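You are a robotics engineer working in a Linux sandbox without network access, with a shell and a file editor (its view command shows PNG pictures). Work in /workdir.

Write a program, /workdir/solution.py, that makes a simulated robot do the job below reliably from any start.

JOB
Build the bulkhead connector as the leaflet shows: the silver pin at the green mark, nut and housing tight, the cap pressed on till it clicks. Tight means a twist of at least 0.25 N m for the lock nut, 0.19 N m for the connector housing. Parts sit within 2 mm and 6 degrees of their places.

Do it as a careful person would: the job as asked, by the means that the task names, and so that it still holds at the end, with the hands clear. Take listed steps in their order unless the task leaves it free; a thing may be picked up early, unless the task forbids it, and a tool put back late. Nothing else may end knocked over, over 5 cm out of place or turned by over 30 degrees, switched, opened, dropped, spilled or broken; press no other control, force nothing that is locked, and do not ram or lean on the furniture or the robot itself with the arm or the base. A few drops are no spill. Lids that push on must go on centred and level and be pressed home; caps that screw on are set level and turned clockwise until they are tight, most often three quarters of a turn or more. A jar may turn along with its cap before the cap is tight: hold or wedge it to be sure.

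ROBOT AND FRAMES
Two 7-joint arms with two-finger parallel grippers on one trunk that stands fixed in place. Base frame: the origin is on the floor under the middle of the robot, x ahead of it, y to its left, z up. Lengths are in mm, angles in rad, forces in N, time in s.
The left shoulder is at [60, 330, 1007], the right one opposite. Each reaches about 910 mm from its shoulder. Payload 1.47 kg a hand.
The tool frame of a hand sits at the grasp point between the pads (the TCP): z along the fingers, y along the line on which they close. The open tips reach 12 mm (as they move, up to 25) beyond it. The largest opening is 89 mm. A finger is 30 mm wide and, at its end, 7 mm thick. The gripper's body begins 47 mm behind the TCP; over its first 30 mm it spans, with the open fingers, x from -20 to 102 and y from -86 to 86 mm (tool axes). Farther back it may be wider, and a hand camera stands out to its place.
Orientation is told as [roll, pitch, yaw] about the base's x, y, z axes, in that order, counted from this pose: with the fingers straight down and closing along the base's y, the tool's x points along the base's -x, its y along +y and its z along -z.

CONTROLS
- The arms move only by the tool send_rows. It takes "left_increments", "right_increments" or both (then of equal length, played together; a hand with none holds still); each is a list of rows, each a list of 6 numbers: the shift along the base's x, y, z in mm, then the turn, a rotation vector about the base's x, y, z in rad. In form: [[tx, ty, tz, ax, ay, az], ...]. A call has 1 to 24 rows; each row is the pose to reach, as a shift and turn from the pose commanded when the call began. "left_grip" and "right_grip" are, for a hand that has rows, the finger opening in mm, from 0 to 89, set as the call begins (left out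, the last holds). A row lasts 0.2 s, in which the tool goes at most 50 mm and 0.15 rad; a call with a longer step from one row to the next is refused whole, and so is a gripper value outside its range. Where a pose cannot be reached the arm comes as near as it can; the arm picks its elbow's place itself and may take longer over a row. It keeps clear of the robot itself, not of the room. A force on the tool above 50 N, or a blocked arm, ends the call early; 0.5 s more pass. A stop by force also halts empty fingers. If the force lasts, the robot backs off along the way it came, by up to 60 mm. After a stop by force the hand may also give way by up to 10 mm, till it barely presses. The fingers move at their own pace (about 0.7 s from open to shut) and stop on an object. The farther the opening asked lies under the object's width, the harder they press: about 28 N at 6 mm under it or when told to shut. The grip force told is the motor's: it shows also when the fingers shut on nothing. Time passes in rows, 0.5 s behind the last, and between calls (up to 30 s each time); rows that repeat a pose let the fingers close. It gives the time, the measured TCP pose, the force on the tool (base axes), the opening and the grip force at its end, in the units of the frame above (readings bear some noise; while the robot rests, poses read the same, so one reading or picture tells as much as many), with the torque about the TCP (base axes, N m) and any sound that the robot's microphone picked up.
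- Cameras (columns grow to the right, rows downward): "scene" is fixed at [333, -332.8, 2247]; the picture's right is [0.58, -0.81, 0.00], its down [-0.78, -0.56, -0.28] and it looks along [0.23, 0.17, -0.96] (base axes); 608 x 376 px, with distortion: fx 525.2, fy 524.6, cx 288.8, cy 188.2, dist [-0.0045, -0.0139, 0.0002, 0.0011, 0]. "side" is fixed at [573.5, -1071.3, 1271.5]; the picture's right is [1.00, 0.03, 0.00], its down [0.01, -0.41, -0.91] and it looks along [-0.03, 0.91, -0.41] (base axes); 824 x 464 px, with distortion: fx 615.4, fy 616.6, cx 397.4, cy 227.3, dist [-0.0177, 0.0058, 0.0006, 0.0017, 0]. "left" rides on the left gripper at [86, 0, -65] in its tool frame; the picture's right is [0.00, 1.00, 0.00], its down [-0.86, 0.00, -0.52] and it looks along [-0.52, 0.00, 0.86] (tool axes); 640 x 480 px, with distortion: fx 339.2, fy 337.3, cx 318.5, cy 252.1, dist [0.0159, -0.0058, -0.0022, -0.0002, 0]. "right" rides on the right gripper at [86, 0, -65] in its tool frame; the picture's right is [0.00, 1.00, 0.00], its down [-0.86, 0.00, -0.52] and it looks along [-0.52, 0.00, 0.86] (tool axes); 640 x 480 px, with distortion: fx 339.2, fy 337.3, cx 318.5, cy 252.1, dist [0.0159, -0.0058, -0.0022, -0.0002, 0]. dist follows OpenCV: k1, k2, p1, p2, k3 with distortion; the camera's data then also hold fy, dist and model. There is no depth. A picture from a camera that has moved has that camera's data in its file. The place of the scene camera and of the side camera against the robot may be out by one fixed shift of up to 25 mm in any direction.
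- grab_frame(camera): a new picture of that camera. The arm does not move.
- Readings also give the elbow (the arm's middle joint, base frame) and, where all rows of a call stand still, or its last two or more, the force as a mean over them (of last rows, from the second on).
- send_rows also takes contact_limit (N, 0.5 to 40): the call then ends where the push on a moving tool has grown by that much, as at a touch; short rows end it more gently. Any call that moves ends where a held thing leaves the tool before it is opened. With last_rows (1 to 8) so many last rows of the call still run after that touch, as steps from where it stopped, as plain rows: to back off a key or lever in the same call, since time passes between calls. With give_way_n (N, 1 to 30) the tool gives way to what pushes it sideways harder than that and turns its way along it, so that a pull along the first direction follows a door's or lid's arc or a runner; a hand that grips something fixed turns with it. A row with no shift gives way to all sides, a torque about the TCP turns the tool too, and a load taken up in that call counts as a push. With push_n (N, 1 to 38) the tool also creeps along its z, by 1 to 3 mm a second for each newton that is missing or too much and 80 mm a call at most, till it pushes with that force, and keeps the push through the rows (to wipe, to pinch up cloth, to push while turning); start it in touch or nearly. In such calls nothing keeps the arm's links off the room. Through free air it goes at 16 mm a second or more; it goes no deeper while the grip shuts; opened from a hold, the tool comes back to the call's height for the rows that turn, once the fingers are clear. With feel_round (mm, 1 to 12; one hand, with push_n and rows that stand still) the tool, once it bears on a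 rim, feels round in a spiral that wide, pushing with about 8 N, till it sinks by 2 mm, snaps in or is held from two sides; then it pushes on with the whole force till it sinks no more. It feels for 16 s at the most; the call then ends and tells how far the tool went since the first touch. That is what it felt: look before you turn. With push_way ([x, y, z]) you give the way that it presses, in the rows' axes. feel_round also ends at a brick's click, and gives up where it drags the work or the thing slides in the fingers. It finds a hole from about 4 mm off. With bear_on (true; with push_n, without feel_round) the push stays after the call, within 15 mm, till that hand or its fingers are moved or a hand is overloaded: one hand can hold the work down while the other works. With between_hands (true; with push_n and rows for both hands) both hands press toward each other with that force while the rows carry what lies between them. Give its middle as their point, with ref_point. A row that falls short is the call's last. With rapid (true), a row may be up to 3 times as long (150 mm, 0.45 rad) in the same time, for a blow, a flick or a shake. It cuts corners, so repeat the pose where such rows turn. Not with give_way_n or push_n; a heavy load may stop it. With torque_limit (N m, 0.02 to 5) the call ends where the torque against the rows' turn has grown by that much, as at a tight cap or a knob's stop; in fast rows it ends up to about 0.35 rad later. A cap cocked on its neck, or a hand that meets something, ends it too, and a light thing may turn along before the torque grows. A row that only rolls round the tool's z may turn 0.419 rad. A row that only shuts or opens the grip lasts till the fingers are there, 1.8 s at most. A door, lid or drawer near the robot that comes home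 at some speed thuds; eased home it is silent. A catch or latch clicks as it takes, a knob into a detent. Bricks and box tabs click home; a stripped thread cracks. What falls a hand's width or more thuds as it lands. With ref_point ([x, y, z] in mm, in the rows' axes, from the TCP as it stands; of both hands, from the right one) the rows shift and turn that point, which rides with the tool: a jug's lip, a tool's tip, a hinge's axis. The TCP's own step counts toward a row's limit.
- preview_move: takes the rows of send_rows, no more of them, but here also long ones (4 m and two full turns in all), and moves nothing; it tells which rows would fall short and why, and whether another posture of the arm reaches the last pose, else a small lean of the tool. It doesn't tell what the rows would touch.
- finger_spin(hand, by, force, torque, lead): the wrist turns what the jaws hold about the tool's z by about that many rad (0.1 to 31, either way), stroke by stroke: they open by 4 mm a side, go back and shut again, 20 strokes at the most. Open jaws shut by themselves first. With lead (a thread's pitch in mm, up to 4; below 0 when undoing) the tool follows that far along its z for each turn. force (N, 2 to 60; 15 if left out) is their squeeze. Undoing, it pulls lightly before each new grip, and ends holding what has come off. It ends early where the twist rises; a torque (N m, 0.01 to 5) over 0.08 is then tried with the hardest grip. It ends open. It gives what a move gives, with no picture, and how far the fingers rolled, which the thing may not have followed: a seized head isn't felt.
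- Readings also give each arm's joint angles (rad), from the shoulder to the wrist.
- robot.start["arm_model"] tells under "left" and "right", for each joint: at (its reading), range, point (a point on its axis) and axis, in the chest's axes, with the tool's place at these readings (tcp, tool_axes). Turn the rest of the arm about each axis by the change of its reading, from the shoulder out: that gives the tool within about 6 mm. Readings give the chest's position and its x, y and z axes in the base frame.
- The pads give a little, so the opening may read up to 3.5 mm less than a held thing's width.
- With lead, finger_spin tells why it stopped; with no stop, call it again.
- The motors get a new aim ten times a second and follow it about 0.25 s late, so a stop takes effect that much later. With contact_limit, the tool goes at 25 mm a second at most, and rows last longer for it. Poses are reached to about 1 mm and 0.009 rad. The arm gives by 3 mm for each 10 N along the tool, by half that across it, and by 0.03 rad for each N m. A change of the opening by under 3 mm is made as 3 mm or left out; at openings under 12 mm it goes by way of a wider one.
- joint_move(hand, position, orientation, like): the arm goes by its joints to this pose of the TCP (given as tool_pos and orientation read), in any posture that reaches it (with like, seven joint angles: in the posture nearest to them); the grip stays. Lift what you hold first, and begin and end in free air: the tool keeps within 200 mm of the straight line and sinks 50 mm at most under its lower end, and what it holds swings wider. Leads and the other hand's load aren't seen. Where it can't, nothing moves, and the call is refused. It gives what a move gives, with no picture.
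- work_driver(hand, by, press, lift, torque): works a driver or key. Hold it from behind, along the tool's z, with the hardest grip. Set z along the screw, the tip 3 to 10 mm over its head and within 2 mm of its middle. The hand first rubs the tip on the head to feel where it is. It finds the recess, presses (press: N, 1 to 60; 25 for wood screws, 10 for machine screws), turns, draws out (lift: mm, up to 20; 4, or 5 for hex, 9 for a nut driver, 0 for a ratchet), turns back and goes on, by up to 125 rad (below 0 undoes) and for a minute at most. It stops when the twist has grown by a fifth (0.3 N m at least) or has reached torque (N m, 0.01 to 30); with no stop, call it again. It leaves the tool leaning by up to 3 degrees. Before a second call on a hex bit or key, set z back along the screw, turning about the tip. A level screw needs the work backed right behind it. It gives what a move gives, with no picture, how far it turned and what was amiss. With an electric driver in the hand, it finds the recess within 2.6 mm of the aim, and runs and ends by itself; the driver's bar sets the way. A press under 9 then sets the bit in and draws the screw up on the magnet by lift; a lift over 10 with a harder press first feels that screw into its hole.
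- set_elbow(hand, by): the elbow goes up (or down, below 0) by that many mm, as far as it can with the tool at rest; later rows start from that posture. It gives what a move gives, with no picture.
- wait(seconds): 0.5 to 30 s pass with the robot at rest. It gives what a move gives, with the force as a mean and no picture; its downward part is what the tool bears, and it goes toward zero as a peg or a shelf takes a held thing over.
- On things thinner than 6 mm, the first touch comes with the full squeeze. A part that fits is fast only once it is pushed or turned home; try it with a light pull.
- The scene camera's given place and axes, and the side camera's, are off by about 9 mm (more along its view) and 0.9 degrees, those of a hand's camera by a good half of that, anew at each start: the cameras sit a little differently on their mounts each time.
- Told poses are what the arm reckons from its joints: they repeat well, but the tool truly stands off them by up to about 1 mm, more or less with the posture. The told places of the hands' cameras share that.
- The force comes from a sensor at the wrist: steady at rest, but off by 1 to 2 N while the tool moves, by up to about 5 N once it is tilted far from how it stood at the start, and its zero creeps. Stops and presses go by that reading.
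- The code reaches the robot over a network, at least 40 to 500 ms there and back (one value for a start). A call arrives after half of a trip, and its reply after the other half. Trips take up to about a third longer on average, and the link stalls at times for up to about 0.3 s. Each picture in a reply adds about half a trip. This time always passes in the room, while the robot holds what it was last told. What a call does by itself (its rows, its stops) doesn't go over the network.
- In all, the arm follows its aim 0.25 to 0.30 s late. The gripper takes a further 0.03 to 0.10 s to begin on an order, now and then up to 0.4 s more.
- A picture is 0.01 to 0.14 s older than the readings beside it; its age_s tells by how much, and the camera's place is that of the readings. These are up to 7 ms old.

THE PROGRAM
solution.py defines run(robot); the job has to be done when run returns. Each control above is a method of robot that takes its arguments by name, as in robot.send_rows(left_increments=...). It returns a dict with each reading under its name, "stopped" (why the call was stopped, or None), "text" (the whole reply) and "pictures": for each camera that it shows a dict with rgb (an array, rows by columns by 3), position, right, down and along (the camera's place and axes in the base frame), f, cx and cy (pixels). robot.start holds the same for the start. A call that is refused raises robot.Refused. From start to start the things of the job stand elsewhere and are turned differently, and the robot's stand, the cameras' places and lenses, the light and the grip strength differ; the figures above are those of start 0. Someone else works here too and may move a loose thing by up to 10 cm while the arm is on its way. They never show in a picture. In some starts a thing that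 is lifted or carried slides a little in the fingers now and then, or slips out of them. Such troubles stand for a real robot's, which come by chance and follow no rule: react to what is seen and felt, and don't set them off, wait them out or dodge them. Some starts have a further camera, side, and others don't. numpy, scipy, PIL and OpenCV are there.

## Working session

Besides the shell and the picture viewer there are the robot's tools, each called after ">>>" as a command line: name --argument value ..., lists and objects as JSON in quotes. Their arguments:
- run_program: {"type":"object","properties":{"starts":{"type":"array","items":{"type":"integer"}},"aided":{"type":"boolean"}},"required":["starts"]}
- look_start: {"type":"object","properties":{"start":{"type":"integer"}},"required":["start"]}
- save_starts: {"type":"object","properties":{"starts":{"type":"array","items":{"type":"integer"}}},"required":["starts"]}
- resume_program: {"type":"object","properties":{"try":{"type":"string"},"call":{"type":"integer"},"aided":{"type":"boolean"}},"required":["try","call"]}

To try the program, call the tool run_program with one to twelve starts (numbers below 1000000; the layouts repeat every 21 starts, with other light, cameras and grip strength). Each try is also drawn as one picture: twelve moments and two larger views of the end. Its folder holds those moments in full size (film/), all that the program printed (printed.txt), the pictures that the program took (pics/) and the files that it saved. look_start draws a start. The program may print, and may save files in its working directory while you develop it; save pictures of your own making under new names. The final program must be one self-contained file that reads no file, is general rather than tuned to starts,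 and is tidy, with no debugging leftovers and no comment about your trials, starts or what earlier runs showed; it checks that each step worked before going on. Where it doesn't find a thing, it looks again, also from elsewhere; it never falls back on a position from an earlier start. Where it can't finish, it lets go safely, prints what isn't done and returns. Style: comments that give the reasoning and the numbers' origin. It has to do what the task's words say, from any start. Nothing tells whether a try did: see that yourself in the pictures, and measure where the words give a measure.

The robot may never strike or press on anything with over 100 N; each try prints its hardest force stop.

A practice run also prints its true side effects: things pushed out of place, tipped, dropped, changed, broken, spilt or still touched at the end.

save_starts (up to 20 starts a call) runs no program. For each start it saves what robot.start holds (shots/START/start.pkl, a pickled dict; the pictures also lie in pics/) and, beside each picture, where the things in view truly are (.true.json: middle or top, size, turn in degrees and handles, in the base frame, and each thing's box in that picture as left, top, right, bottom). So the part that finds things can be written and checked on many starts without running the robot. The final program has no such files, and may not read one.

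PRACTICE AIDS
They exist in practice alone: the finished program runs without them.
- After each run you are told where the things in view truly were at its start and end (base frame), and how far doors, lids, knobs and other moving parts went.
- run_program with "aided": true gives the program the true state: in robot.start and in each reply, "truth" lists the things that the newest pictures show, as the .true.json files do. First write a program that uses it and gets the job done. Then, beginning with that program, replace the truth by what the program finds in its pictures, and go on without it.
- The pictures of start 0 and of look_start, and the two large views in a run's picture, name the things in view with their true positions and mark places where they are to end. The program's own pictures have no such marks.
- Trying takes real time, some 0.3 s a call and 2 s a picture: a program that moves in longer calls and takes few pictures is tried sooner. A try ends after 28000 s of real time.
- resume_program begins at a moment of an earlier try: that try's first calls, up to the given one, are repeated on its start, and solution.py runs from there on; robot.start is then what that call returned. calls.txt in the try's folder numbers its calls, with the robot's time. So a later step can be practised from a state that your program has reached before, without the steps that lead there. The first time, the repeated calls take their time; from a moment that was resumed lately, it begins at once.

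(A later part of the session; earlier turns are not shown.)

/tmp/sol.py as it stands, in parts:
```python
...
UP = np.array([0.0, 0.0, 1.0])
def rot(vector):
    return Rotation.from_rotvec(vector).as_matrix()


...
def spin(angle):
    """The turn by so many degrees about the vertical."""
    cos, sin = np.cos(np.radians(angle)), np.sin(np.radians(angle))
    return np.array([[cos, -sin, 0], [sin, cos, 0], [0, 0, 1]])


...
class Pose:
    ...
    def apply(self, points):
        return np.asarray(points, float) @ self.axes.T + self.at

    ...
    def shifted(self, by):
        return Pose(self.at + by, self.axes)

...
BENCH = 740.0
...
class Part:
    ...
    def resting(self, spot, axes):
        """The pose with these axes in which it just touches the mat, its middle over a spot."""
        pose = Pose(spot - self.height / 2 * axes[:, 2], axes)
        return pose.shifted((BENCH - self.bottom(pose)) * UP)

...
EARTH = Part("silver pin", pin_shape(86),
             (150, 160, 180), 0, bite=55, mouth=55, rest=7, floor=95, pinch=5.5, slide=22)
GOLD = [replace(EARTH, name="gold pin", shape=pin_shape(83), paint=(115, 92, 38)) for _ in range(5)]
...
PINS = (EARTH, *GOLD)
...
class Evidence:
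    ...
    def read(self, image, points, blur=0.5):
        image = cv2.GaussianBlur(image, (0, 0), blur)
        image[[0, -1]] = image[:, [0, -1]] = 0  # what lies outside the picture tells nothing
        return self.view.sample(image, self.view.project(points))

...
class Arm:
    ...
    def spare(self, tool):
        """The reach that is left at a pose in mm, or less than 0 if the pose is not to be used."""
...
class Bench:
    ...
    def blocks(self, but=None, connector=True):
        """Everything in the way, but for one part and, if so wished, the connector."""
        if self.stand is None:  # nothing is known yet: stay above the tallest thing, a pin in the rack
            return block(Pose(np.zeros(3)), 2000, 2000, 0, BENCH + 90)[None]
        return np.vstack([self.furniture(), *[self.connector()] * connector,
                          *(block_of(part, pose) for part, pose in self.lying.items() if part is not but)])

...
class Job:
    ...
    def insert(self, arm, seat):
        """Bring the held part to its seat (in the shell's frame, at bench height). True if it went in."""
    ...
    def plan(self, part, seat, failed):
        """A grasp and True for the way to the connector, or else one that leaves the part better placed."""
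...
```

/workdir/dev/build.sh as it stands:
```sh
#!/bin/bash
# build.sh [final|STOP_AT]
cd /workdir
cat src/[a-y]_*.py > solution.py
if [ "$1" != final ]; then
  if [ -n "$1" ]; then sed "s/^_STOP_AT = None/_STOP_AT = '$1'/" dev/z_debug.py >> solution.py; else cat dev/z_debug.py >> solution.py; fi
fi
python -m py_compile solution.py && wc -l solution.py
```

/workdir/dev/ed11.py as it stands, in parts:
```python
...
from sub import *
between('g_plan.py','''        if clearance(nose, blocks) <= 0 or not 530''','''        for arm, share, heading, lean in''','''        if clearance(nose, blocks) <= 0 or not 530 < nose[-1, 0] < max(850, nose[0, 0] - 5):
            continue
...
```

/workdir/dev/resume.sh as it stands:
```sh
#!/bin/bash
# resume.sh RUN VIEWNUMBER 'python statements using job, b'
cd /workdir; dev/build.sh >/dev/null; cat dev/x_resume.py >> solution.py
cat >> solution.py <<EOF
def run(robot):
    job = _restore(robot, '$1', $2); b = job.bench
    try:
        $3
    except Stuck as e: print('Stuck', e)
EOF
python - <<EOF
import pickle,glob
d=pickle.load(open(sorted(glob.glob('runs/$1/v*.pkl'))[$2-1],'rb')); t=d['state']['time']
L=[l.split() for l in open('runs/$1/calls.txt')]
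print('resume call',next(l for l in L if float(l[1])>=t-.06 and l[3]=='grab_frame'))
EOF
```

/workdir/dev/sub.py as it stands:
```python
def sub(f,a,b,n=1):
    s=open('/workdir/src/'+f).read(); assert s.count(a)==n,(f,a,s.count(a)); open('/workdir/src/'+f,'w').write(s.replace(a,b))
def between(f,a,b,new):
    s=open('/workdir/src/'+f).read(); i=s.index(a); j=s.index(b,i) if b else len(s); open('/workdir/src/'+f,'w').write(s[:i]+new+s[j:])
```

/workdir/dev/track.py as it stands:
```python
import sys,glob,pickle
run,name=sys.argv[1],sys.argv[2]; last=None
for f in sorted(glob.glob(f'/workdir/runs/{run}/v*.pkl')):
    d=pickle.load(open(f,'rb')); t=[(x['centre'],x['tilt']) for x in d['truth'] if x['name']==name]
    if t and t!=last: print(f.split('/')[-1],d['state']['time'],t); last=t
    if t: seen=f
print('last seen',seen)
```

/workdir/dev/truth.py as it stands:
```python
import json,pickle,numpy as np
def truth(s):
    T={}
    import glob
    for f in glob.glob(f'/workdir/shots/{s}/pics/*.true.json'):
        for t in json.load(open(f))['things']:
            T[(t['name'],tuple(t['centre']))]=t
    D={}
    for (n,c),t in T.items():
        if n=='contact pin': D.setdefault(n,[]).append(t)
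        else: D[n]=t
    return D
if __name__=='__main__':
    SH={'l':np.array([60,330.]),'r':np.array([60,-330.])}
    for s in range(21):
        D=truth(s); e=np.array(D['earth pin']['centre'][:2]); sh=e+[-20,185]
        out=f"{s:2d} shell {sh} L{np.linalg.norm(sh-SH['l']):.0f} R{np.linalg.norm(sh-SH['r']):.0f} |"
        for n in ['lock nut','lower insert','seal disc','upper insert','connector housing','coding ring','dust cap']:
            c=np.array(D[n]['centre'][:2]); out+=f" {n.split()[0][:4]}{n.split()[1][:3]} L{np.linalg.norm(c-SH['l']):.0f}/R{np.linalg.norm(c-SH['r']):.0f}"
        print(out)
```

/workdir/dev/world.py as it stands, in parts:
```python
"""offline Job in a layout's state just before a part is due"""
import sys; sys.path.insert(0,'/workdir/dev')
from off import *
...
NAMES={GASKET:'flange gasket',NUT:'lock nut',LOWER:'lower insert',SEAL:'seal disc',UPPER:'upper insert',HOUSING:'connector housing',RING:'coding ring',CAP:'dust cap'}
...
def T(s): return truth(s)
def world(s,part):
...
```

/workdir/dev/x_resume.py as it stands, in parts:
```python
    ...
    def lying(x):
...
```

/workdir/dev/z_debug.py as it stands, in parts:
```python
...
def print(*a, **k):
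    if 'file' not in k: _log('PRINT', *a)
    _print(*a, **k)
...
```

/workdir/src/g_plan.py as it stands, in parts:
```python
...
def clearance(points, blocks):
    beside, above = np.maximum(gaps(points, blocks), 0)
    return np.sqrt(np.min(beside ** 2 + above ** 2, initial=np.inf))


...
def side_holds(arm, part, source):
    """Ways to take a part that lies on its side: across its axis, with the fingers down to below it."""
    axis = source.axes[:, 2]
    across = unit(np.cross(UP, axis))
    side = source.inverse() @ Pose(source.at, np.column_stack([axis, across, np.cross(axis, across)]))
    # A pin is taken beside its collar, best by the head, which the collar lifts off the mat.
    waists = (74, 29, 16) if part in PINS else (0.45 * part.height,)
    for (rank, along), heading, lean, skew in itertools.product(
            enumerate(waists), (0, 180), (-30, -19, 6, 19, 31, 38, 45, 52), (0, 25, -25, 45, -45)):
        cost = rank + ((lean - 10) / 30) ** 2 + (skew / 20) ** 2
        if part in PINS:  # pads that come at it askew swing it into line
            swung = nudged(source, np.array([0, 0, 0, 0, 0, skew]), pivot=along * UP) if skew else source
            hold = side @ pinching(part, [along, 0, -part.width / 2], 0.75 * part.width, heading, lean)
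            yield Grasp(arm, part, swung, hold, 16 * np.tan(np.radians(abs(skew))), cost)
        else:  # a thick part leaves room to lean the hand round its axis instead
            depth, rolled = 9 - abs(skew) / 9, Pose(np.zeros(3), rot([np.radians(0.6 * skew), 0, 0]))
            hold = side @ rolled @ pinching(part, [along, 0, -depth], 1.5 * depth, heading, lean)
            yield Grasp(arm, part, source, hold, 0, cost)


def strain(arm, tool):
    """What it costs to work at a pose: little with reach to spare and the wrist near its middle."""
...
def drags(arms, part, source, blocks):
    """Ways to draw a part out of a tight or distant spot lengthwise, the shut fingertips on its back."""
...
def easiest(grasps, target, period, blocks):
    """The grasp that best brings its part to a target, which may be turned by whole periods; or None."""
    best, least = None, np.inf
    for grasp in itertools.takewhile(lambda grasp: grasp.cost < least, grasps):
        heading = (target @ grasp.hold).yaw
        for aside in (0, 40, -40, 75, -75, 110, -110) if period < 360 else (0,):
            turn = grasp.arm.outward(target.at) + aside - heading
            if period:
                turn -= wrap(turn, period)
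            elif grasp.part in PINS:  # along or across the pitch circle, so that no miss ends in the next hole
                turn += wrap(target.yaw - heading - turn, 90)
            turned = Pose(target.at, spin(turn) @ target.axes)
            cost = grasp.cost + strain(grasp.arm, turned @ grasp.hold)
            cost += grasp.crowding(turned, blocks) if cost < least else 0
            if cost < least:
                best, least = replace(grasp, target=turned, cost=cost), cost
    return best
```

View /workdir/pics/m.png

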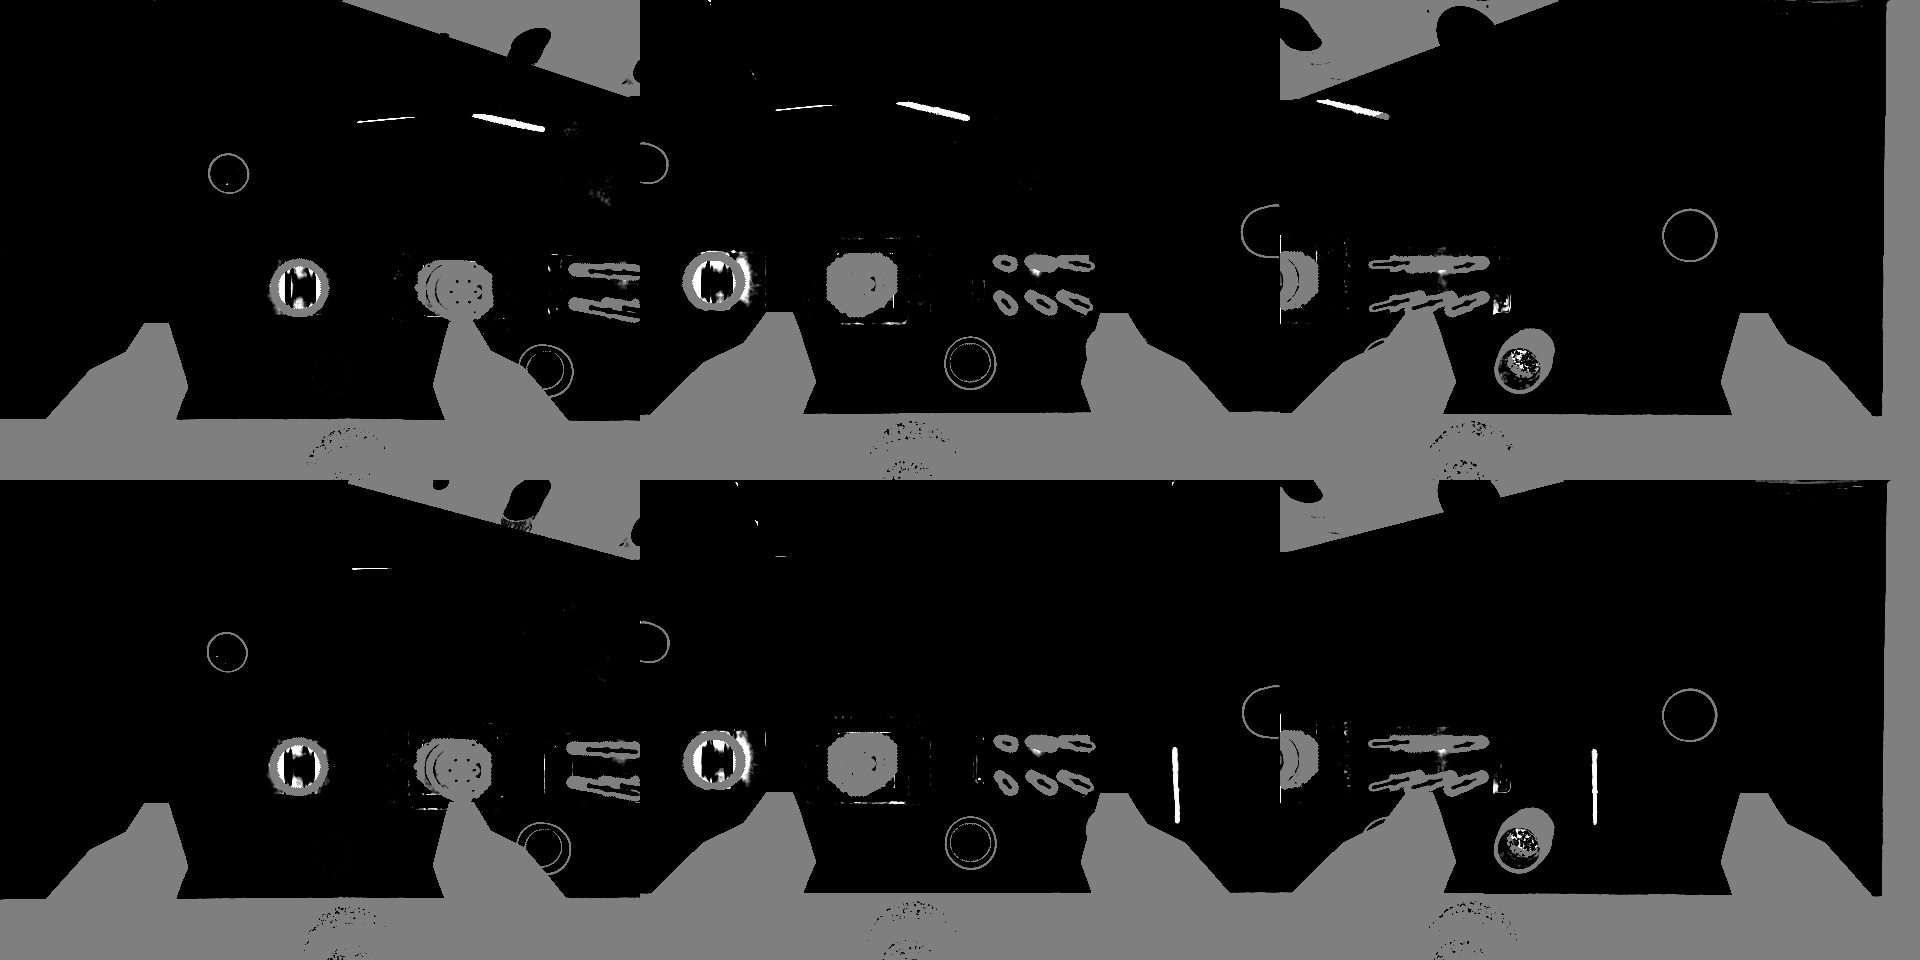

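```bash
cd /workdir; nproc; cat > dev/ed16.py <<'EOF'
import sys; sys.path.insert(0,'/workdir/dev')
from sub import *
sub('g_plan.py', '''        cost = rank + ((lean - 10) / 30) ** 2 + (skew / 20) ** 2
        if part in PINS:  # pads that come at it askew swing it into line
''', '''        cost = rank + ((lean - 10) / 30) ** 2 + (skew / 20) ** 2
        if part in PINS:  # pads that come at it askew swing it into line, but the more so, the likelier it skids off
            cost += (skew / 14) ** 4
''')
sub('g_plan.py', '''            cost = grasp.cost + strain(grasp.arm, turned @ grasp.hold)
''', '''            cost = grasp.cost + strain(grasp.arm, turned @ grasp.hold)
            if grasp.part in PINS and target.tilt < 1 and grasp.arm.spare((turned @ grasp.hold).shifted(120 * UP)) < 1:
                continue  # it has to come in above the other pins
''')
EOF
python dev/ed16.py; cat > dev/ex61.py <<'EOF'
import os; os.environ['OMP_NUM_THREADS']='1'; os.environ['OPENBLAS_NUM_THREADS']='1'
import sys; sys.path.insert(0,'/workdir/dev')
from world import *
import multiprocessing as mp, collections
def one(k):
    rng=np.random.default_rng(k); s=k%21; p=[EARTH,GOLD[1],GOLD[3]][k%3]
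    job,seat=world(s,p); b=job.bench
    while True:
        mid=np.array([rng.uniform(530,860),b.shell.at[1]+rng.uniform(-350,200),BENCH]); h=rng.uniform(-180,180)
        pose=p.resting(mid,spin(h)@rot([0,np.radians(88),0]))
        if clearance(pose.apply(p.skin),b.blocks(but=p))>1: break
    b.lying[p]=pose; b.fallen.add(p); t0=time.time()
    g,home=job.plan(p,seat,[])
    if g is None: kind='none'+(' drag' if next(drags(b.arms,p,pose,b.blocks(but=p)),None) else '')
    else: kind=('home' if home else 'rack' if g.target.tilt<1 else 'relay')+' skew%d'%(0 if g.gap<9 else 25 if g.gap<16 else 45)
    return k,kind,mid.round(),round(h),time.time()-t0
if __name__=='__main__':
    R=mp.Pool(int(sys.argv[1])).map(one,range(200))
    print(collections.Counter(r[1] for r in R), 'cpu max',max(r[4] for r in R))
    for r in R:
        if '45' in r[1] or 'none' in r[1]: print(r[:4])
EOF
timeout 550 python dev/ex61.py $(nproc)
```

```text
2
Counter({'relay skew0': 100, 'rack skew0': 35, 'rack skew25': 25, 'relay skew25': 22, 'none drag': 6, 'none': 3, 'rack skew45': 3, 'home skew0': 3, 'home skew25': 2, 'relay skew45': 1}) cpu max 34.90053749084473
(23, 'relay skew45', array([759.,   3., 740.]), -134)
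(35, 'none drag', array([642., -98., 740.]), 157)
(38, 'none drag', array([806., -77., 740.]), -22)
(63, 'none', array([857., -78., 740.]), -4)
(69, 'none drag', array([710., -59., 740.]), -177)
(74, 'none', array([825., -64., 740.]), 64)
(82, 'rack skew45', array([859., 220., 740.]), -102)
(101, 'rack skew45', array([ 841., -152.,  740.]), 103)
(110, 'rack skew45', array([837.,  32., 740.]), 77)
(152, 'none', array([831., -45., 740.]), -63)
(155, 'none drag', array([633., 107., 740.]), -50)
(157, 'none drag', array([617.,  74., 740.]), -38)
(181, 'none drag', array([789., -76., 740.]), -18)
```

```bash
cd /workdir; dev/resume.sh 074_start199 53 'print(b.seek(EARTH, b.shell.at) and job.read_holes(job.mount(EARTH, job.hole(0)), 1))'
```

```text
resume call ['264', '721.2', 's', 'grab_frame']
```

>>> resume_program --try "074_start199" --call 264 --aided true

```text
start 199: the program ran to its end; ended at 978 s after 91 calls; force stops 0; side effects: none; picture: runs/079_start199/film.png
truly, at the start (base frame, mm): flange gasket middle [665.0, 120.0, 756.0], turned -90.0 degrees; lower insert middle [772.0, 41.0, 755.0], turned 40.0 degrees; earth pin middle [685.0, -235.0, 787.0], turned -90.0 degrees; contact pin middle [685.0, -271.0, 785.0], turned -90.0 degrees; contact pin middle [645.0, -199.0, 785.0], turned -90.0 degrees; contact pin middle [645.0, -235.0, 785.0], turned -90.0 degrees; contact pin middle [645.0, -271.0, 785.0], turned -90.0 degrees; contact pin middle [685.0, -199.0, 785.0], turned -90.0 degrees; seal disc middle [799.0, 205.0, 744.0], turned 53.0 degrees; upper insert middle [563.0, 84.0, 747.0], turned -45.0 degrees; coding ring middle [568.0, -164.0, 745.0], turned -173.0 degrees; lock nut middle [645.0, 244.0, 745.0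], turned -100.0 degrees; connector housing middle [806.0, -201.0, 770.0], turned 169.0 degrees; dust cap middle [717.0, -506.0, 747.0], turned -49.0 degrees; connector shell middle [665.0, -50.0, 763.0], turned -90.0 degrees
truly, at the end (base frame, mm): flange gasket middle [665.0, -50.0, 766.0], turned -95.0 degrees; lower insert middle [666.0, -49.0, 779.0], turned -90.0 degrees; earth pin middle [665.0, -62.0, 790.0], turned -147.0 degrees; contact pin middle [684.0, -271.0, 786.0], turned -90.0 degrees; contact pin middle [645.0, -199.0, 785.0], turned -90.0 degrees; contact pin middle [645.0, -235.0, 785.0], turned -90.0 degrees; contact pin middle [645.0, -271.0, 785.0], turned -90.0 degrees; contact pin middle [685.0, -199.0, 785.0], turned -90.0 degrees; seal disc middle [799.0, 205.0, 744.0], turned 53.0 degrees; upper insert middle [563.0, 84.0, 747.0], turned -45.0 degrees; coding ring middle [568.0, -164.0, 745.0], turned -173.0 degrees; lock nut middle [665.0, -50.0, 772.0], turned 12.0 degrees; connector housing middle [581.0, -326.0, 770.0], turned -155.0 degrees; dust cap middle [717.0, -506.0, 747.0], turned -49.0 degrees; connector shell middle [665.0, -50.0, 763.0], turned -91.0 degrees; connector leaflet middle [973.0, -144.0, 873.0], turned -84.0 degrees
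['silver pin', None, None, None, None, None]
```

```bash
cd /workdir; cp -r src old/src_080; dev/build.sh seal; cat dev/x_slip.py >> solution.py; cat >> solution.py <<'EOF'
_SEED = 11
def _WHICH(rng):
    return [EARTH, GOLD[rng.integers(5)]]
EOF
```

```text
2090 solution.py
```

>>> run_program --starts '[194,199,103,195,197,102,104,106]' --aided true

```text
start 194: the program ran to its end; ended at 1108 s after 434 calls; force stops 0; side effects: none; picture: runs/080_start194/film.png
truly, at the start (base frame, mm): flange gasket middle [665.0, 270.0, 756.0], turned -90.0 degrees; lower insert middle [835.0, 66.0, 755.0], turned 175.0 degrees; earth pin middle [685.0, -85.0, 787.0], turned -90.0 degrees; contact pin middle [685.0, -121.0, 785.0], turned -90.0 degrees; contact pin middle [645.0, -49.0, 785.0], turned -90.0 degrees; contact pin middle [645.0, -85.0, 785.0], turned -90.0 degrees; contact pin middle [645.0, -121.0, 785.0], turned -90.0 degrees; contact pin middle [685.0, -49.0, 785.0], turned -90.0 degrees; seal disc middle [561.0, 158.0, 744.0], turned -150.0 degrees; upper insert middle [766.0, 373.0, 747.0], turned -109.0 degrees; coding ring middle [750.0, 116.0, 745.0], turned 75.0 degrees; lock nut middle [655.0, 402.0, 745.0], turned -131.0 degrees; connector housing middle [779.0, -28.0, 770.0], turned -64.0 degrees; dust cap middle [794.0, -124.0, 747.0], turned 71.0 degrees; connector shell middle [665.0, 100.0, 763.0], turned -90.0 degrees
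truly, at the end (base frame, mm): flange gasket middle [665.0, 100.0, 766.0], turned -86.0 degrees; lower insert middle [666.0, 101.0, 779.0], turned -91.0 degrees; earth pin middle [664.0, 89.0, 790.0], turned 60.0 degrees; contact pin middle [676.0, 95.0, 788.0], turned -46.0 degrees; contact pin middle [654.0, 107.0, 788.0], turned -72.0 degrees; contact pin middle [665.0, 114.0, 788.0], turned -47.0 degrees; contact pin middle [675.0, 107.0, 788.0], turned -77.0 degrees; contact pin middle [654.0, 95.0, 788.0], turned -143.0 degrees; seal disc middle [561.0, 158.0, 744.0], turned -150.0 degrees; upper insert middle [766.0, 373.0, 747.0], turned -109.0 degrees; coding ring middle [750.0, 116.0, 745.0], turned 75.0 degrees; lock nut middle [665.0, 101.0, 772.0], turned -134.0 degrees; connector housing middle [779.0, -28.0, 770.0], turned -64.0 degrees; dust cap middle [794.0, -124.0, 747.0], turned 71.0 degrees; connector shell middle [665.0, 101.0, 763.0], turned -90.0 degrees; harness clip middle [1029.0, -445.0, 752.0], turned -20.0 degrees
FORCED silver pin 0.2; looking again
FORCED gold pin 0.4; looking again
Stopped: debug stop. Not done: seal disc, upper insert, housing, coding ring, cap.

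start 199: the program ran to its end; ended at 1645 s after 603 calls; force stops 0; side effects: none; picture: runs/080_start199/film.png
truly, at the start (base frame, mm): flange gasket middle [665.0, 120.0, 756.0], turned -90.0 degrees; lower insert middle [772.0, 41.0, 755.0], turned 40.0 degrees; earth pin middle [685.0, -235.0, 787.0], turned -90.0 degrees; contact pin middle [685.0, -271.0, 785.0], turned -90.0 degrees; contact pin middle [645.0, -199.0, 785.0], turned -90.0 degrees; contact pin middle [645.0, -235.0, 785.0], turned -90.0 degrees; contact pin middle [645.0, -271.0, 785.0], turned -90.0 degrees; contact pin middle [685.0, -199.0, 785.0], turned -90.0 degrees; seal disc middle [799.0, 205.0, 744.0], turned 53.0 degrees; upper insert middle [563.0, 84.0, 747.0], turned -45.0 degrees; coding ring middle [568.0, -164.0, 745.0], turned -173.0 degrees; lock nut middle [645.0, 244.0, 745.0], turned -100.0 degrees; connector housing middle [806.0, -201.0, 770.0], turned 169.0 degrees; dust cap middle [717.0, -506.0, 747.0], turned -49.0 degrees; connector shell middle [665.0, -50.0, 763.0], turned -90.0 degrees
truly, at the end (base frame, mm): flange gasket middle [665.0, -50.0, 766.0], turned -98.0 degrees; lower insert middle [667.0, -50.0, 779.0], turned -87.0 degrees; earth pin middle [666.0, -62.0, 790.0], turned 81.0 degrees; contact pin middle [676.0, -56.0, 788.0], turned -27.0 degrees; contact pin middle [654.0, -44.0, 788.0], turned -27.0 degrees; contact pin middle [665.0, -37.0, 788.0], turned -84.0 degrees; contact pin middle [676.0, -43.0, 788.0], turned -87.0 degrees; contact pin middle [655.0, -56.0, 788.0], turned 93.0 degrees; seal disc middle [799.0, 205.0, 744.0], turned 53.0 degrees; upper insert middle [563.0, 84.0, 747.0],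 turned -45.0 degrees; coding ring middle [568.0, -164.0, 745.0], turned -173.0 degrees; lock nut middle [665.0, -50.0, 772.0], turned -165.0 degrees; connector housing middle [806.0, -201.0, 770.0], turned 169.0 degrees; dust cap middle [717.0, -506.0, 747.0], turned -49.0 degrees
FORCED silver pin 0.2; looking again
the silver pin slipped out of the fingers; looking again
FORCED gold pin 0.6; looking again
the gold pin slipped out of the fingers; looking again
the gold pin slipped out of the fingers; looking again
the gold pin slipped out of the fingers; looking again
Stopped: debug stop. Not done: seal disc, upper insert, housing, coding ring, cap.

start 103: the program ran to its end; ended at 1200 s after 443 calls; force stops 0; side effects: none; picture: runs/080_start103/film.png
truly, at the start (base frame, mm): flange gasket middle [665.0, 270.0, 756.0], turned -90.0 degrees; lower insert middle [803.0, 274.0, 755.0], turned -130.0 degrees; earth pin middle [685.0, -85.0, 787.0], turned -90.0 degrees; contact pin middle [685.0, -121.0, 785.0], turned -90.0 degrees; contact pin middle [645.0, -49.0, 785.0], turned -90.0 degrees; contact pin middle [645.0, -85.0, 785.0], turned -90.0 degrees; contact pin middle [645.0, -121.0, 785.0], turned -90.0 degrees; contact pin middle [685.0, -49.0, 785.0], turned -90.0 degrees; seal disc middle [723.0, 396.0, 744.0], turned 143.0 degrees; upper insert middle [566.0, 265.0, 747.0], turned -149.0 degrees; coding ring middle [577.0, 36.0, 745.0], turned -8.0 degrees; lock nut middle [612.0, 398.0, 745.0], turned 76.0 degrees; connector housing middle [804.0, 20.0, 770.0], turned -73.0 degrees; dust cap middle [830.0, -136.0, 747.0], turned 7.0 degrees; connector shell middle [665.0, 100.0, 763.0], turned -90.0 degrees
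truly, at the end (base frame, mm): flange gasket middle [664.0, 100.0, 766.0], turned -81.0 degrees; lower insert middle [666.0, 100.0, 779.0], turned -90.0 degrees; earth pin middle [665.0, 88.0, 790.0], turned -50.0 degrees; contact pin middle [675.0, 94.0, 788.0], turned -42.0 degrees; contact pin middle [654.0, 107.0, 788.0], turned -70.0 degrees; contact pin middle [664.0, 112.0, 788.0], turned -48.0 degrees; contact pin middle [675.0, 107.0, 788.0], turned -83.0 degrees; contact pin middle [654.0, 94.0, 788.0], turned -92.0 degrees; seal disc middle [723.0, 396.0, 744.0], turned 143.0 degrees; upper insert middle [566.0, 265.0, 747.0], turned -149.0 degrees; coding ring middle [581.0, -175.0, 745.0], turned 34.0 degrees; lock nut middle [665.0, 100.0, 772.0], turned 4.0 degrees; connector housing middle [804.0, 20.0, 770.0], turned -73.0 degrees; dust cap middle [830.0, -136.0, 747.0], turned 7.0 degrees; connector shell middle [665.0, 100.0, 763.0], turned -90.0 degrees; harness clip middle [1029.0, -446.0, 752.0], turned -20.0 degrees
FORCED silver pin 0.9; looking again
FORCED gold pin 1.0; looking again
Stopped: debug stop. Not done: seal disc, upper insert, housing, coding ring, cap.

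start 195: the program ran to its end; ended at 1001 s after 394 calls; force stops 0; side effects: none; picture: runs/080_start195/film.png
truly, at the start (base frame, mm): flange gasket middle [715.0, 220.0, 756.0], turned -90.0 degrees; lower insert middle [605.0, 67.0, 755.0], turned -57.0 degrees; earth pin middle [735.0, -135.0, 787.0], turned -90.0 degrees; contact pin middle [735.0, -171.0, 785.0], turned -90.0 degrees; contact pin middle [695.0, -99.0, 785.0], turned -90.0 degrees; contact pin middle [695.0, -135.0, 785.0], turned -90.0 degrees; contact pin middle [695.0, -171.0, 785.0], turned -90.0 degrees; contact pin middle [735.0, -99.0, 785.0], turned -90.0 degrees; seal disc middle [857.0, 191.0, 744.0], turned -61.0 degrees; upper insert middle [598.0, 183.0, 747.0], turned -17.0 degrees; coding ring middle [644.0, -252.0, 745.0], turned 110.0 degrees; lock nut middle [783.0, 325.0, 745.0], turned 39.0 degrees; connector housing middle [870.0, 101.0, 770.0], turned 67.0 degrees; dust cap middle [738.0, -286.0, 747.0], turned -37.0 degrees; connector shell middle [715.0, 50.0, 763.0], turned -90.0 degrees
truly, at the end (base frame, mm): flange gasket middle [715.0, 50.0, 766.0], turned -115.0 degrees; lower insert middle [716.0, 50.0, 779.0], turned -91.0 degrees; earth pin middle [715.0, 38.0, 790.0], turned -90.0 degrees; contact pin middle [725.0, 44.0, 788.0], turned -28.0 degrees; contact pin middle [704.0, 57.0, 788.0], turned -91.0 degrees; contact pin middle [715.0, 63.0, 788.0], turned -61.0 degrees; contact pin middle [726.0, 56.0, 788.0], turned -179.0 degrees; contact pin middle [704.0, 44.0, 788.0], turned -79.0 degrees; seal disc middle [857.0, 191.0, 744.0], turned -61.0 degrees; upper insert middle [598.0, 183.0, 747.0], turned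 -17.0 degrees; coding ring middle [644.0, -252.0, 745.0], turned 110.0 degrees; lock nut middle [715.0, 50.0, 772.0], turned 13.0 degrees; connector housing middle [870.0, 101.0, 770.0], turned 67.0 degrees; dust cap middle [738.0, -286.0, 747.0], turned -37.0 degrees
FORCED silver pin 1.0; looking again
FORCED gold pin 0.5; looking again
Stopped: debug stop. Not done: seal disc, upper insert, housing, coding ring, cap.

start 197: the program ran to its end; ended at 1053 s after 412 calls; force stops 0; side effects: none; picture: runs/080_start197/film.png
truly, at the start (base frame, mm): flange gasket middle [665.0, 170.0, 756.0], turned -90.0 degrees; lower insert middle [560.0, 345.0, 755.0], turned -98.0 degrees; earth pin middle [685.0, -185.0, 787.0], turned -90.0 degrees; contact pin middle [685.0, -221.0, 785.0], turned -90.0 degrees; contact pin middle [645.0, -149.0, 785.0], turned -90.0 degrees; contact pin middle [645.0, -185.0, 785.0], turned -90.0 degrees; contact pin middle [645.0, -221.0, 785.0], turned -90.0 degrees; contact pin middle [685.0, -149.0, 785.0], turned -90.0 degrees; seal disc middle [564.0, 90.0, 744.0], turned -178.0 degrees; upper insert middle [840.0, 25.0, 747.0], turned 83.0 degrees; coding ring middle [577.0, -81.0, 745.0], turned -98.0 degrees; lock nut middle [706.0, 313.0, 745.0], turned -79.0 degrees; connector housing middle [821.0, -57.0, 770.0], turned 112.0 degrees; dust cap middle [668.0, -361.0, 747.0], turned 81.0 degrees
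truly, at the end (base frame, mm): flange gasket middle [665.0, 0.0, 766.0], turned -92.0 degrees; lower insert middle [666.0, 0.0, 779.0], turned -90.0 degrees; earth pin middle [664.0, -12.0, 790.0], turned 1.0 degrees; contact pin middle [675.0, 6.0, 788.0], turned -54.0 degrees; contact pin middle [653.0, -6.0, 788.0], turned 178.0 degrees; contact pin middle [665.0, 13.0, 788.0], turned -90.0 degrees; contact pin middle [675.0, -6.0, 788.0], turned -60.0 degrees; contact pin middle [654.0, 7.0, 788.0], turned -24.0 degrees; seal disc middle [564.0, 90.0, 744.0], turned -178.0 degrees; upper insert middle [840.0, 25.0, 747.0], turned 83.0 degrees; coding ring middle [577.0, -81.0, 745.0], turned -98.0 degrees; lock nut middle [665.0, 0.0, 772.0], turned -130.0 degrees; connector housing middle [821.0, -57.0, 770.0], turned 112.0 degrees; dust cap middle [668.0, -361.0, 747.0], turned 81.0 degrees; harness clip middle [1029.0, -545.0, 752.0], turned -20.0 degrees
the lower insert is not where it was; looking again
FORCED silver pin 0.2; looking again
FORCED gold pin 0.8; looking again
Stopped: debug stop. Not done: seal disc, upper insert, housing, coding ring, cap.

start 102: the program ran to its end; ended at 1129 s after 428 calls; force stops 0; side effects: none; picture: runs/080_start102/film.png
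truly, at the start (base frame, mm): flange gasket middle [665.0, 170.0, 756.0], turned -90.0 degrees; lower insert middle [553.0, -73.0, 755.0], turned 76.0 degrees; earth pin middle [685.0, -185.0, 787.0], turned -90.0 degrees; contact pin middle [685.0, -221.0, 785.0], turned -90.0 degrees; contact pin middle [645.0, -149.0, 785.0], turned -90.0 degrees; contact pin middle [645.0, -185.0, 785.0], turned -90.0 degrees; contact pin middle [645.0, -221.0, 785.0], turned -90.0 degrees; contact pin middle [685.0, -149.0, 785.0], turned -90.0 degrees; seal disc middle [595.0, 286.0, 744.0], turned 72.0 degrees; upper insert middle [753.0, 155.0, 747.0], turned -1.0 degrees; coding ring middle [836.0, -324.0, 745.0], turned 28.0 degrees; lock nut middle [675.0, 279.0, 745.0], turned -119.0 degrees; connector housing middle [828.0, 84.0, 770.0], turned 34.0 degrees; dust cap middle [767.0, -219.0, 747.0], turned -120.0 degrees; connector shell middle [665.0, 0.0, 763.0], turned -90.0 degrees
truly, at the end (base frame, mm): flange gasket middle [665.0, 0.0, 766.0], turned -88.0 degrees; lower insert middle [666.0, 0.0, 779.0], turned -92.0 degrees; earth pin middle [665.0, -13.0, 790.0], turned -56.0 degrees; contact pin middle [676.0, -7.0, 788.0], turned -29.0 degrees; contact pin middle [655.0, 6.0, 788.0], turned -62.0 degrees; contact pin middle [665.0, 12.0, 788.0], turned -97.0 degrees; contact pin middle [676.0, 6.0, 788.0], turned -93.0 degrees; contact pin middle [654.0, -6.0, 788.0], turned -77.0 degrees; seal disc middle [595.0, 286.0, 744.0], turned 72.0 degrees; upper insert middle [753.0, 155.0, 747.0], turned -1.0 degrees; coding ring middle [836.0, -324.0, 745.0], turned 28.0 degrees; lock nut middle [665.0, 0.0, 772.0], turned 180.0 degrees; connector housing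 middle [828.0, 84.0, 770.0], turned 34.0 degrees; dust cap middle [767.0, -219.0, 747.0], turned -120.0 degrees
FORCED silver pin 0.4; looking again
FORCED gold pin 0.3; looking again
Stopped: debug stop. Not done: seal disc, upper insert, housing, coding ring, cap.

start 104: the program ran to its end; ended at 407 s after 155 calls; force stops 0; side effects: none; picture: runs/080_start104/film.png
truly, at the start (base frame, mm): flange gasket middle [665.0, 70.0, 756.0], turned -90.0 degrees; lower insert middle [894.0, 84.0, 755.0], turned -4.0 degrees; earth pin middle [685.0, -285.0, 787.0], turned -90.0 degrees; contact pin middle [685.0, -321.0, 785.0], turned -90.0 degrees; contact pin middle [645.0, -249.0, 785.0], turned -90.0 degrees; contact pin middle [645.0, -285.0, 785.0], turned -90.0 degrees; contact pin middle [645.0, -321.0, 785.0], turned -90.0 degrees; contact pin middle [685.0, -249.0, 785.0], turned -90.0 degrees; seal disc middle [790.0, -43.0, 744.0], turned 123.0 degrees; upper insert middle [748.0, 260.0, 747.0], turned -128.0 degrees; coding ring middle [567.0, -203.0, 745.0], turned 12.0 degrees; lock nut middle [590.0, 171.0, 745.0], turned 28.0 degrees; connector housing middle [783.0, -229.0, 770.0], turned -66.0 degrees; dust cap middle [729.0, -392.0, 747.0], turned -49.0 degrees
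truly, at the end (base frame, mm): flange gasket middle [665.0, -100.0, 766.0], turned -104.0 degrees; lower insert middle [944.0, 35.0, 755.0], turned -1.0 degrees; earth pin middle [685.0, -285.0, 787.0], turned -90.0 degrees; contact pin middle [685.0, -321.0, 785.0], turned -90.0 degrees; contact pin middle [645.0, -249.0, 785.0], turned -90.0 degrees; contact pin middle [645.0, -285.0, 785.0], turned -90.0 degrees; contact pin middle [645.0, -321.0, 785.0], turned -90.0 degrees; contact pin middle [685.0, -249.0, 785.0], turned -90.0 degrees; seal disc middle [790.0, -43.0, 744.0], turned 123.0 degrees; upper insert middle [748.0, 260.0, 747.0], turned -128.0 degrees; coding ring middle [567.0, -203.0, 745.0], turned 12.0 degrees; lock nut middle [665.0, -100.0, 772.0], turned -3.0 degrees; connector housing middle [783.0, -229.0, 770.0], turned -66.0 degrees; dust cap middle [729.0, -392.0, 747.0], turned -49.0 degrees; connector leaflet middle [966.0, -218.0, 873.0], turned -90.0 degrees; connector shell middle [665.0, -100.0, 763.0], turned -91.0 degrees
the lower insert is not where it was; looking again
Stopped: there is no clear way to take the lower insert. Not done: lower insert, pins, seal disc, upper insert, housing, coding ring, cap.

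start 106: the program ran to its end; ended at 1019 s after 430 calls; force stops 0; side effects: none; picture: runs/080_start106/film.png
truly, at the start (base frame, mm): flange gasket middle [665.0, 170.0, 756.0], turned -90.0 degrees; lower insert middle [779.0, -164.0, 755.0], turned -126.0 degrees; earth pin middle [685.0, -185.0, 787.0], turned -90.0 degrees; contact pin middle [685.0, -221.0, 785.0], turned -90.0 degrees; contact pin middle [645.0, -149.0, 785.0], turned -90.0 degrees; contact pin middle [645.0, -185.0, 785.0], turned -90.0 degrees; contact pin middle [645.0, -221.0, 785.0], turned -90.0 degrees; contact pin middle [685.0, -149.0, 785.0], turned -90.0 degrees; seal disc middle [760.0, 288.0, 744.0], turned 100.0 degrees; upper insert middle [550.0, 59.0, 747.0], turned -60.0 degrees; coding ring middle [548.0, -125.0, 745.0], turned -133.0 degrees; lock nut middle [633.0, 273.0, 745.0], turned -5.0 degrees; connector housing middle [844.0, -8.0, 770.0], turned -171.0 degrees; dust cap middle [676.0, -301.0, 747.0], turned -96.0 degrees; connector shell middle [665.0, 0.0, 763.0], turned -90.0 degrees
truly, at the end (base frame, mm): flange gasket middle [665.0, 0.0, 766.0], turned -90.0 degrees; lower insert middle [666.0, 1.0, 779.0], turned -90.0 degrees; earth pin middle [665.0, -12.0, 790.0], turned 179.0 degrees; contact pin middle [675.0, -6.0, 788.0], turned -59.0 degrees; contact pin middle [654.0, 7.0, 788.0], turned -71.0 degrees; contact pin middle [665.0, 13.0, 788.0], turned -92.0 degrees; contact pin middle [676.0, 7.0, 788.0], turned -90.0 degrees; contact pin middle [654.0, -5.0, 788.0], turned -73.0 degrees; seal disc middle [760.0, 288.0, 744.0], turned 100.0 degrees; upper insert middle [550.0, 59.0, 747.0], turned -60.0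 degrees; coding ring middle [548.0, -125.0, 745.0], turned -133.0 degrees; lock nut middle [665.0, 0.0, 772.0], turned -73.0 degrees; connector housing middle [844.0, -8.0, 770.0], turned -171.0 degrees; dust cap middle [676.0, -301.0, 747.0], turned -96.0 degrees
the lock nut slipped out of the fingers; looking again
FORCED silver pin 0.8; looking again
the silver pin slipped out of the fingers; looking again
FORCED gold pin 0.9; looking again
Stopped: debug stop. Not done: seal disc, upper insert, housing, coding ring, cap.
```

```bash
cd /workdir; sed -n '/STEP lower/,$p' runs/080_start104/log.txt | cut -c1-220; python dev/track.py 080_start104 'lower insert'; grep -l "not where it was" runs/*/printed.txt | wc -l; grep -h "not where it was" runs/*/printed.txt | sort | uniq -c; ls runs | grep -c start
```

```text
STEP lower_insert call 135 cpu 16
 take lower insert left h-39 lean 52 -> h-134 lean 52 gap 7 [897.   84.9 740. ] yaw -3.8 tilt 0.0 to [580. 100. 740.] cost 24.5 spare 7 46
  look v022_lower_insert_take call 139
  resight None [0.81] 
PRINT the lower insert is not where it was; looking again
  look v023_lower_insert_look_at call 142
  SEEK lower insert trust True True fallen False [945.5  34.2 740. ] yaw -1.1 tilt 0.0 axis h165 err [1.5 0.2 0.5] dyaw -0.1 truetilt 0 cpu 0
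  look v024_lower_insert_look_at call 144
  look v025_lower_insert_seek_fallen call 146
  look v026_lower_insert_seek_fallen call 148
  look v027_lower_insert_seek_fallen call 151
  look v028_lower_insert_seek_fallen call 153
  find_fallen 0.96 4 [945.3  34.8 758. ] tilt 5
  find_fallen -0.10 4 [666.5  71.7 763.5] tilt 86
  find_fallen -0.86 4 [ 698.  -264.   786.5] tilt 93
  SEEK lower insert trust False True fallen False [945.5  34.6 740. ] yaw -1.1 tilt 0.0 axis h161 err [1.5 0.6 0.5] dyaw -0.1 truetilt 0 cpu 15
PRINT Stopped: there is no clear way to take the lower insert. Not done: lower insert, pins, seal disc, upper insert, housing, coding ring, cap.
END call 155 cpu 32
v001_survey_look_at.pkl 9.4 [([894.0, 84.0, 755.0], 0)]
v022_lower_insert_take.pkl 361.7 [([944.0, 35.0, 755.0], 0)]
last seen /workdir/runs/080_start104/v028_lower_insert_seek_fallen.pkl
50
      1 the cap is not where it was; looking again
      6 the coding ring is not where it was; looking again
     32 the gasket is not where it was; looking again
      3 the housing is not where it was; looking again
      9 the lock nut is not where it was; looking again
     16 the lower insert is not where it was; looking again
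      4 the seal disc is not where it was; looking again
      4 the upper insert is not where it was; looking again
248
```

```bash
cd /workdir; cat > dev/ex62.py <<'EOF'
import glob,re,numpy as np
np.set_printoptions(precision=0,suppress=True)
n=0
for f in sorted(glob.glob('/workdir/runs/*/log.txt')):
    L=open(f).read().split('\n'); run=f.split('/')[3]
    if 'STEP cap' in '\n'.join(L): n+=1
    for i,l in enumerate(L):
        if 'not where it was' in l:
            t=next((x for x in L[i::-1] if x.startswith(' take')),''); s=next((x for x in L[i:] if 'SEEK' in x),'')
            a=re.search(r'\[([^\]]*)\]',t); b=re.search(r'\[([^\]]*)\]',s)
            if a and b:
                a,b=(np.array(x[1].split(),float) for x in (a,b)); d=np.linalg.norm((b-a)[:2])
                if d>15: print(run,l[10:25],a[:2],b[:2],round(d),round(np.degrees(np.arctan2(*(b-a)[1::-1]))))
print(n)
EOF
python dev/ex62.py; cat > dev/ex63.py <<'EOF'
import sys; sys.path.insert(0,'/workdir/dev')
from world import *
rng=np.random.default_rng(0); tot={}
for s in range(21):
    D=T(s); row=[]
    for p,nm in NAMES.items():
        c=np.array(D[nm]['centre'][:2]); a=rng.uniform(0,7,2000); r=rng.uniform(40,100,2000); q=c+np.c_[r*np.cos(a),r*np.sin(a)]
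        d=np.hypot(q[:,0]-60,np.abs(q[:,1])-330); pr=(d>880).mean(); tot[p.name]=tot.get(p.name,0)+pr/21
        if pr>0: row.append((p.name,c.tolist(),round(np.hypot(c[0]-60,abs(c[1])-330)),round(pr,2)))
    print(s,row)
print(tot)
EOF
python dev/ex63.py
```

```text
037_start36 lock nut is not [631. 418.] [672. 339.] 89 -63
037_start38 housing is not  [785. -29.] [774. -93.] 65 -100
037_start48 lock nut is not [786. 325.] [755. 373.] 57 124
042_start101 coding ring is  [ 872. -284.] [ 932. -226.] 83 44
042_start104 lower insert is [897.  85.] [931.  26.] 68 -59
042_start111 lower insert is [605.  66.] [594. 127.] 62 100
047_start124 coding ring is  [578.  37.] [543.  98.] 71 119
047_start125 lower insert is [581. 101.] [542.  20.] 90 -116
047_start126 coding ring is  [ 764. -415.] [ 738. -466.] 57 -116
047_start128 upper insert is [580. 253.] [667. 274.] 90 13
047_start129 lower insert is [719. 296.] [787. 233.] 93 -43
049_start132 gasket is not w [581. -25.] [628. -69.] 64 -43
049_start137 gasket is not w [ 582. -275.] [ 603. -344.] 73 -73
050_start140 cap is not wher [ 679. -308.] [ 587. -283.] 96 164
050_start143 lower insert is [559. 227.] [629. 256.] 76 23
050_start145 lower insert is [804. 276.] [806. 361.] 85 89
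050_start146 upper insert is [749. 260.] [825. 262.] 76 1
050_start148 lock nut is not [633. 274.] [694. 257.] 63 -15
051_start145 seal disc is no [725. 397.] [643. 447.] 96 148
051_start157 lock nut is not [645. 243.] [721. 248.] 76 4
052_start163 housing is not  [747. -88.] [ 779. -153.] 73 -63
052_start168 seal disc is no [793.  51.] [833.  87.] 54 42
052_start171 lower insert is [720. 297.] [775. 310.] 56 13
052_start172 lower insert is [774.  38.] [738.  92.] 65 124
063_start175 coding ring is  [824. -22.] [863.  58.] 89 64
063_start177 upper insert is [575. 228.] [654. 245.] 81 12
063_start179 upper insert is [581. 100.] [535.  62.] 60 -140
066_start184 lower insert is [562. 340.] [535. 284.] 62 -116
066_start187 lower insert is [802. 276.] [822. 193.] 85 -77
066_start191 seal disc is no [748. 208.] [774. 160.] 55 -61
071_start198 lower insert is [547. -37.] [ 560. -107.] 71 -79
074_start101 lower insert is [561. 226.] [559. 176.] 50 -93
074_start193 lock nut is not [575. 174.] [566. 110.] 65 -97
080_start104 lower insert is [897.  85.] [946.  34.] 70 -46
080_start197 lower insert is [559. 345.] [652. 373.] 97 17
91
0 [('seal disc', [792.0, 49.0], 784, np.float64(0.0))]
1 [('housing', [844.0, -8.0], 848, np.float64(0.31))]
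2 []
3 [('housing', [807.0, 20.0], 809, np.float64(0.07))]
4 []
5 [('lower insert', [835.0, 65.0], 819, np.float64(0.17))]
6 [('seal disc', [857.0, 191.0], 809, np.float64(0.11)), ('housing', [870.0, 100.0], 842, np.float64(0.36))]
7 [('lower insert', [846.0, 380.0], 788, np.float64(0.02)), ('housing', [817.0, -114.0], 787, np.float64(0.02)), ('coding ring', [824.0, -22.0], 824, np.float64(0.17))]
8 [('upper insert', [840.0, 25.0], 838, np.float64(0.25)), ('housing', [821.0, -57.0], 808, np.float64(0.11))]
9 []
10 []
11 [('lower insert', [798.0, 46.0], 791, np.float64(0.02)), ('coding ring', [822.0, -159.0], 781, np.float64(0.0))]
12 [('coding ring', [901.0, -323.0], 841, np.float64(0.38))]
13 []
14 [('coding ring', [885.0, -168.0], 841, np.float64(0.37))]
15 []
16 []
17 [('housing', [784.0, -29.0], 784, np.float64(0.0)), ('coding ring', [871.0, -284.0], 812, np.float64(0.14))]
18 [('housing', [828.0, 84.0], 806, np.float64(0.09))]
19 [('housing', [804.0, 20.0], 806, np.float64(0.05)), ('cap', [830.0, -136.0], 794, np.float64(0.04))]
20 [('lower insert', [894.0, 84.0], 870, np.float64(0.5)), ('seal disc', [790.0, -43.0], 784, np.float64(0.0))]
{'gasket': np.float64(0.0), 'lock nut': np.float64(0.0), 'lower insert': np.float64(0.0335), 'seal disc': np.float64(0.005428571428571428), 'upper insert': np.float64(0.011857142857142858), 'housing': np.float64(0.04804761904761903), 'coding ring': np.float64(0.050142857142857135), 'cap': np.float64(0.0019761904761904764)}
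```

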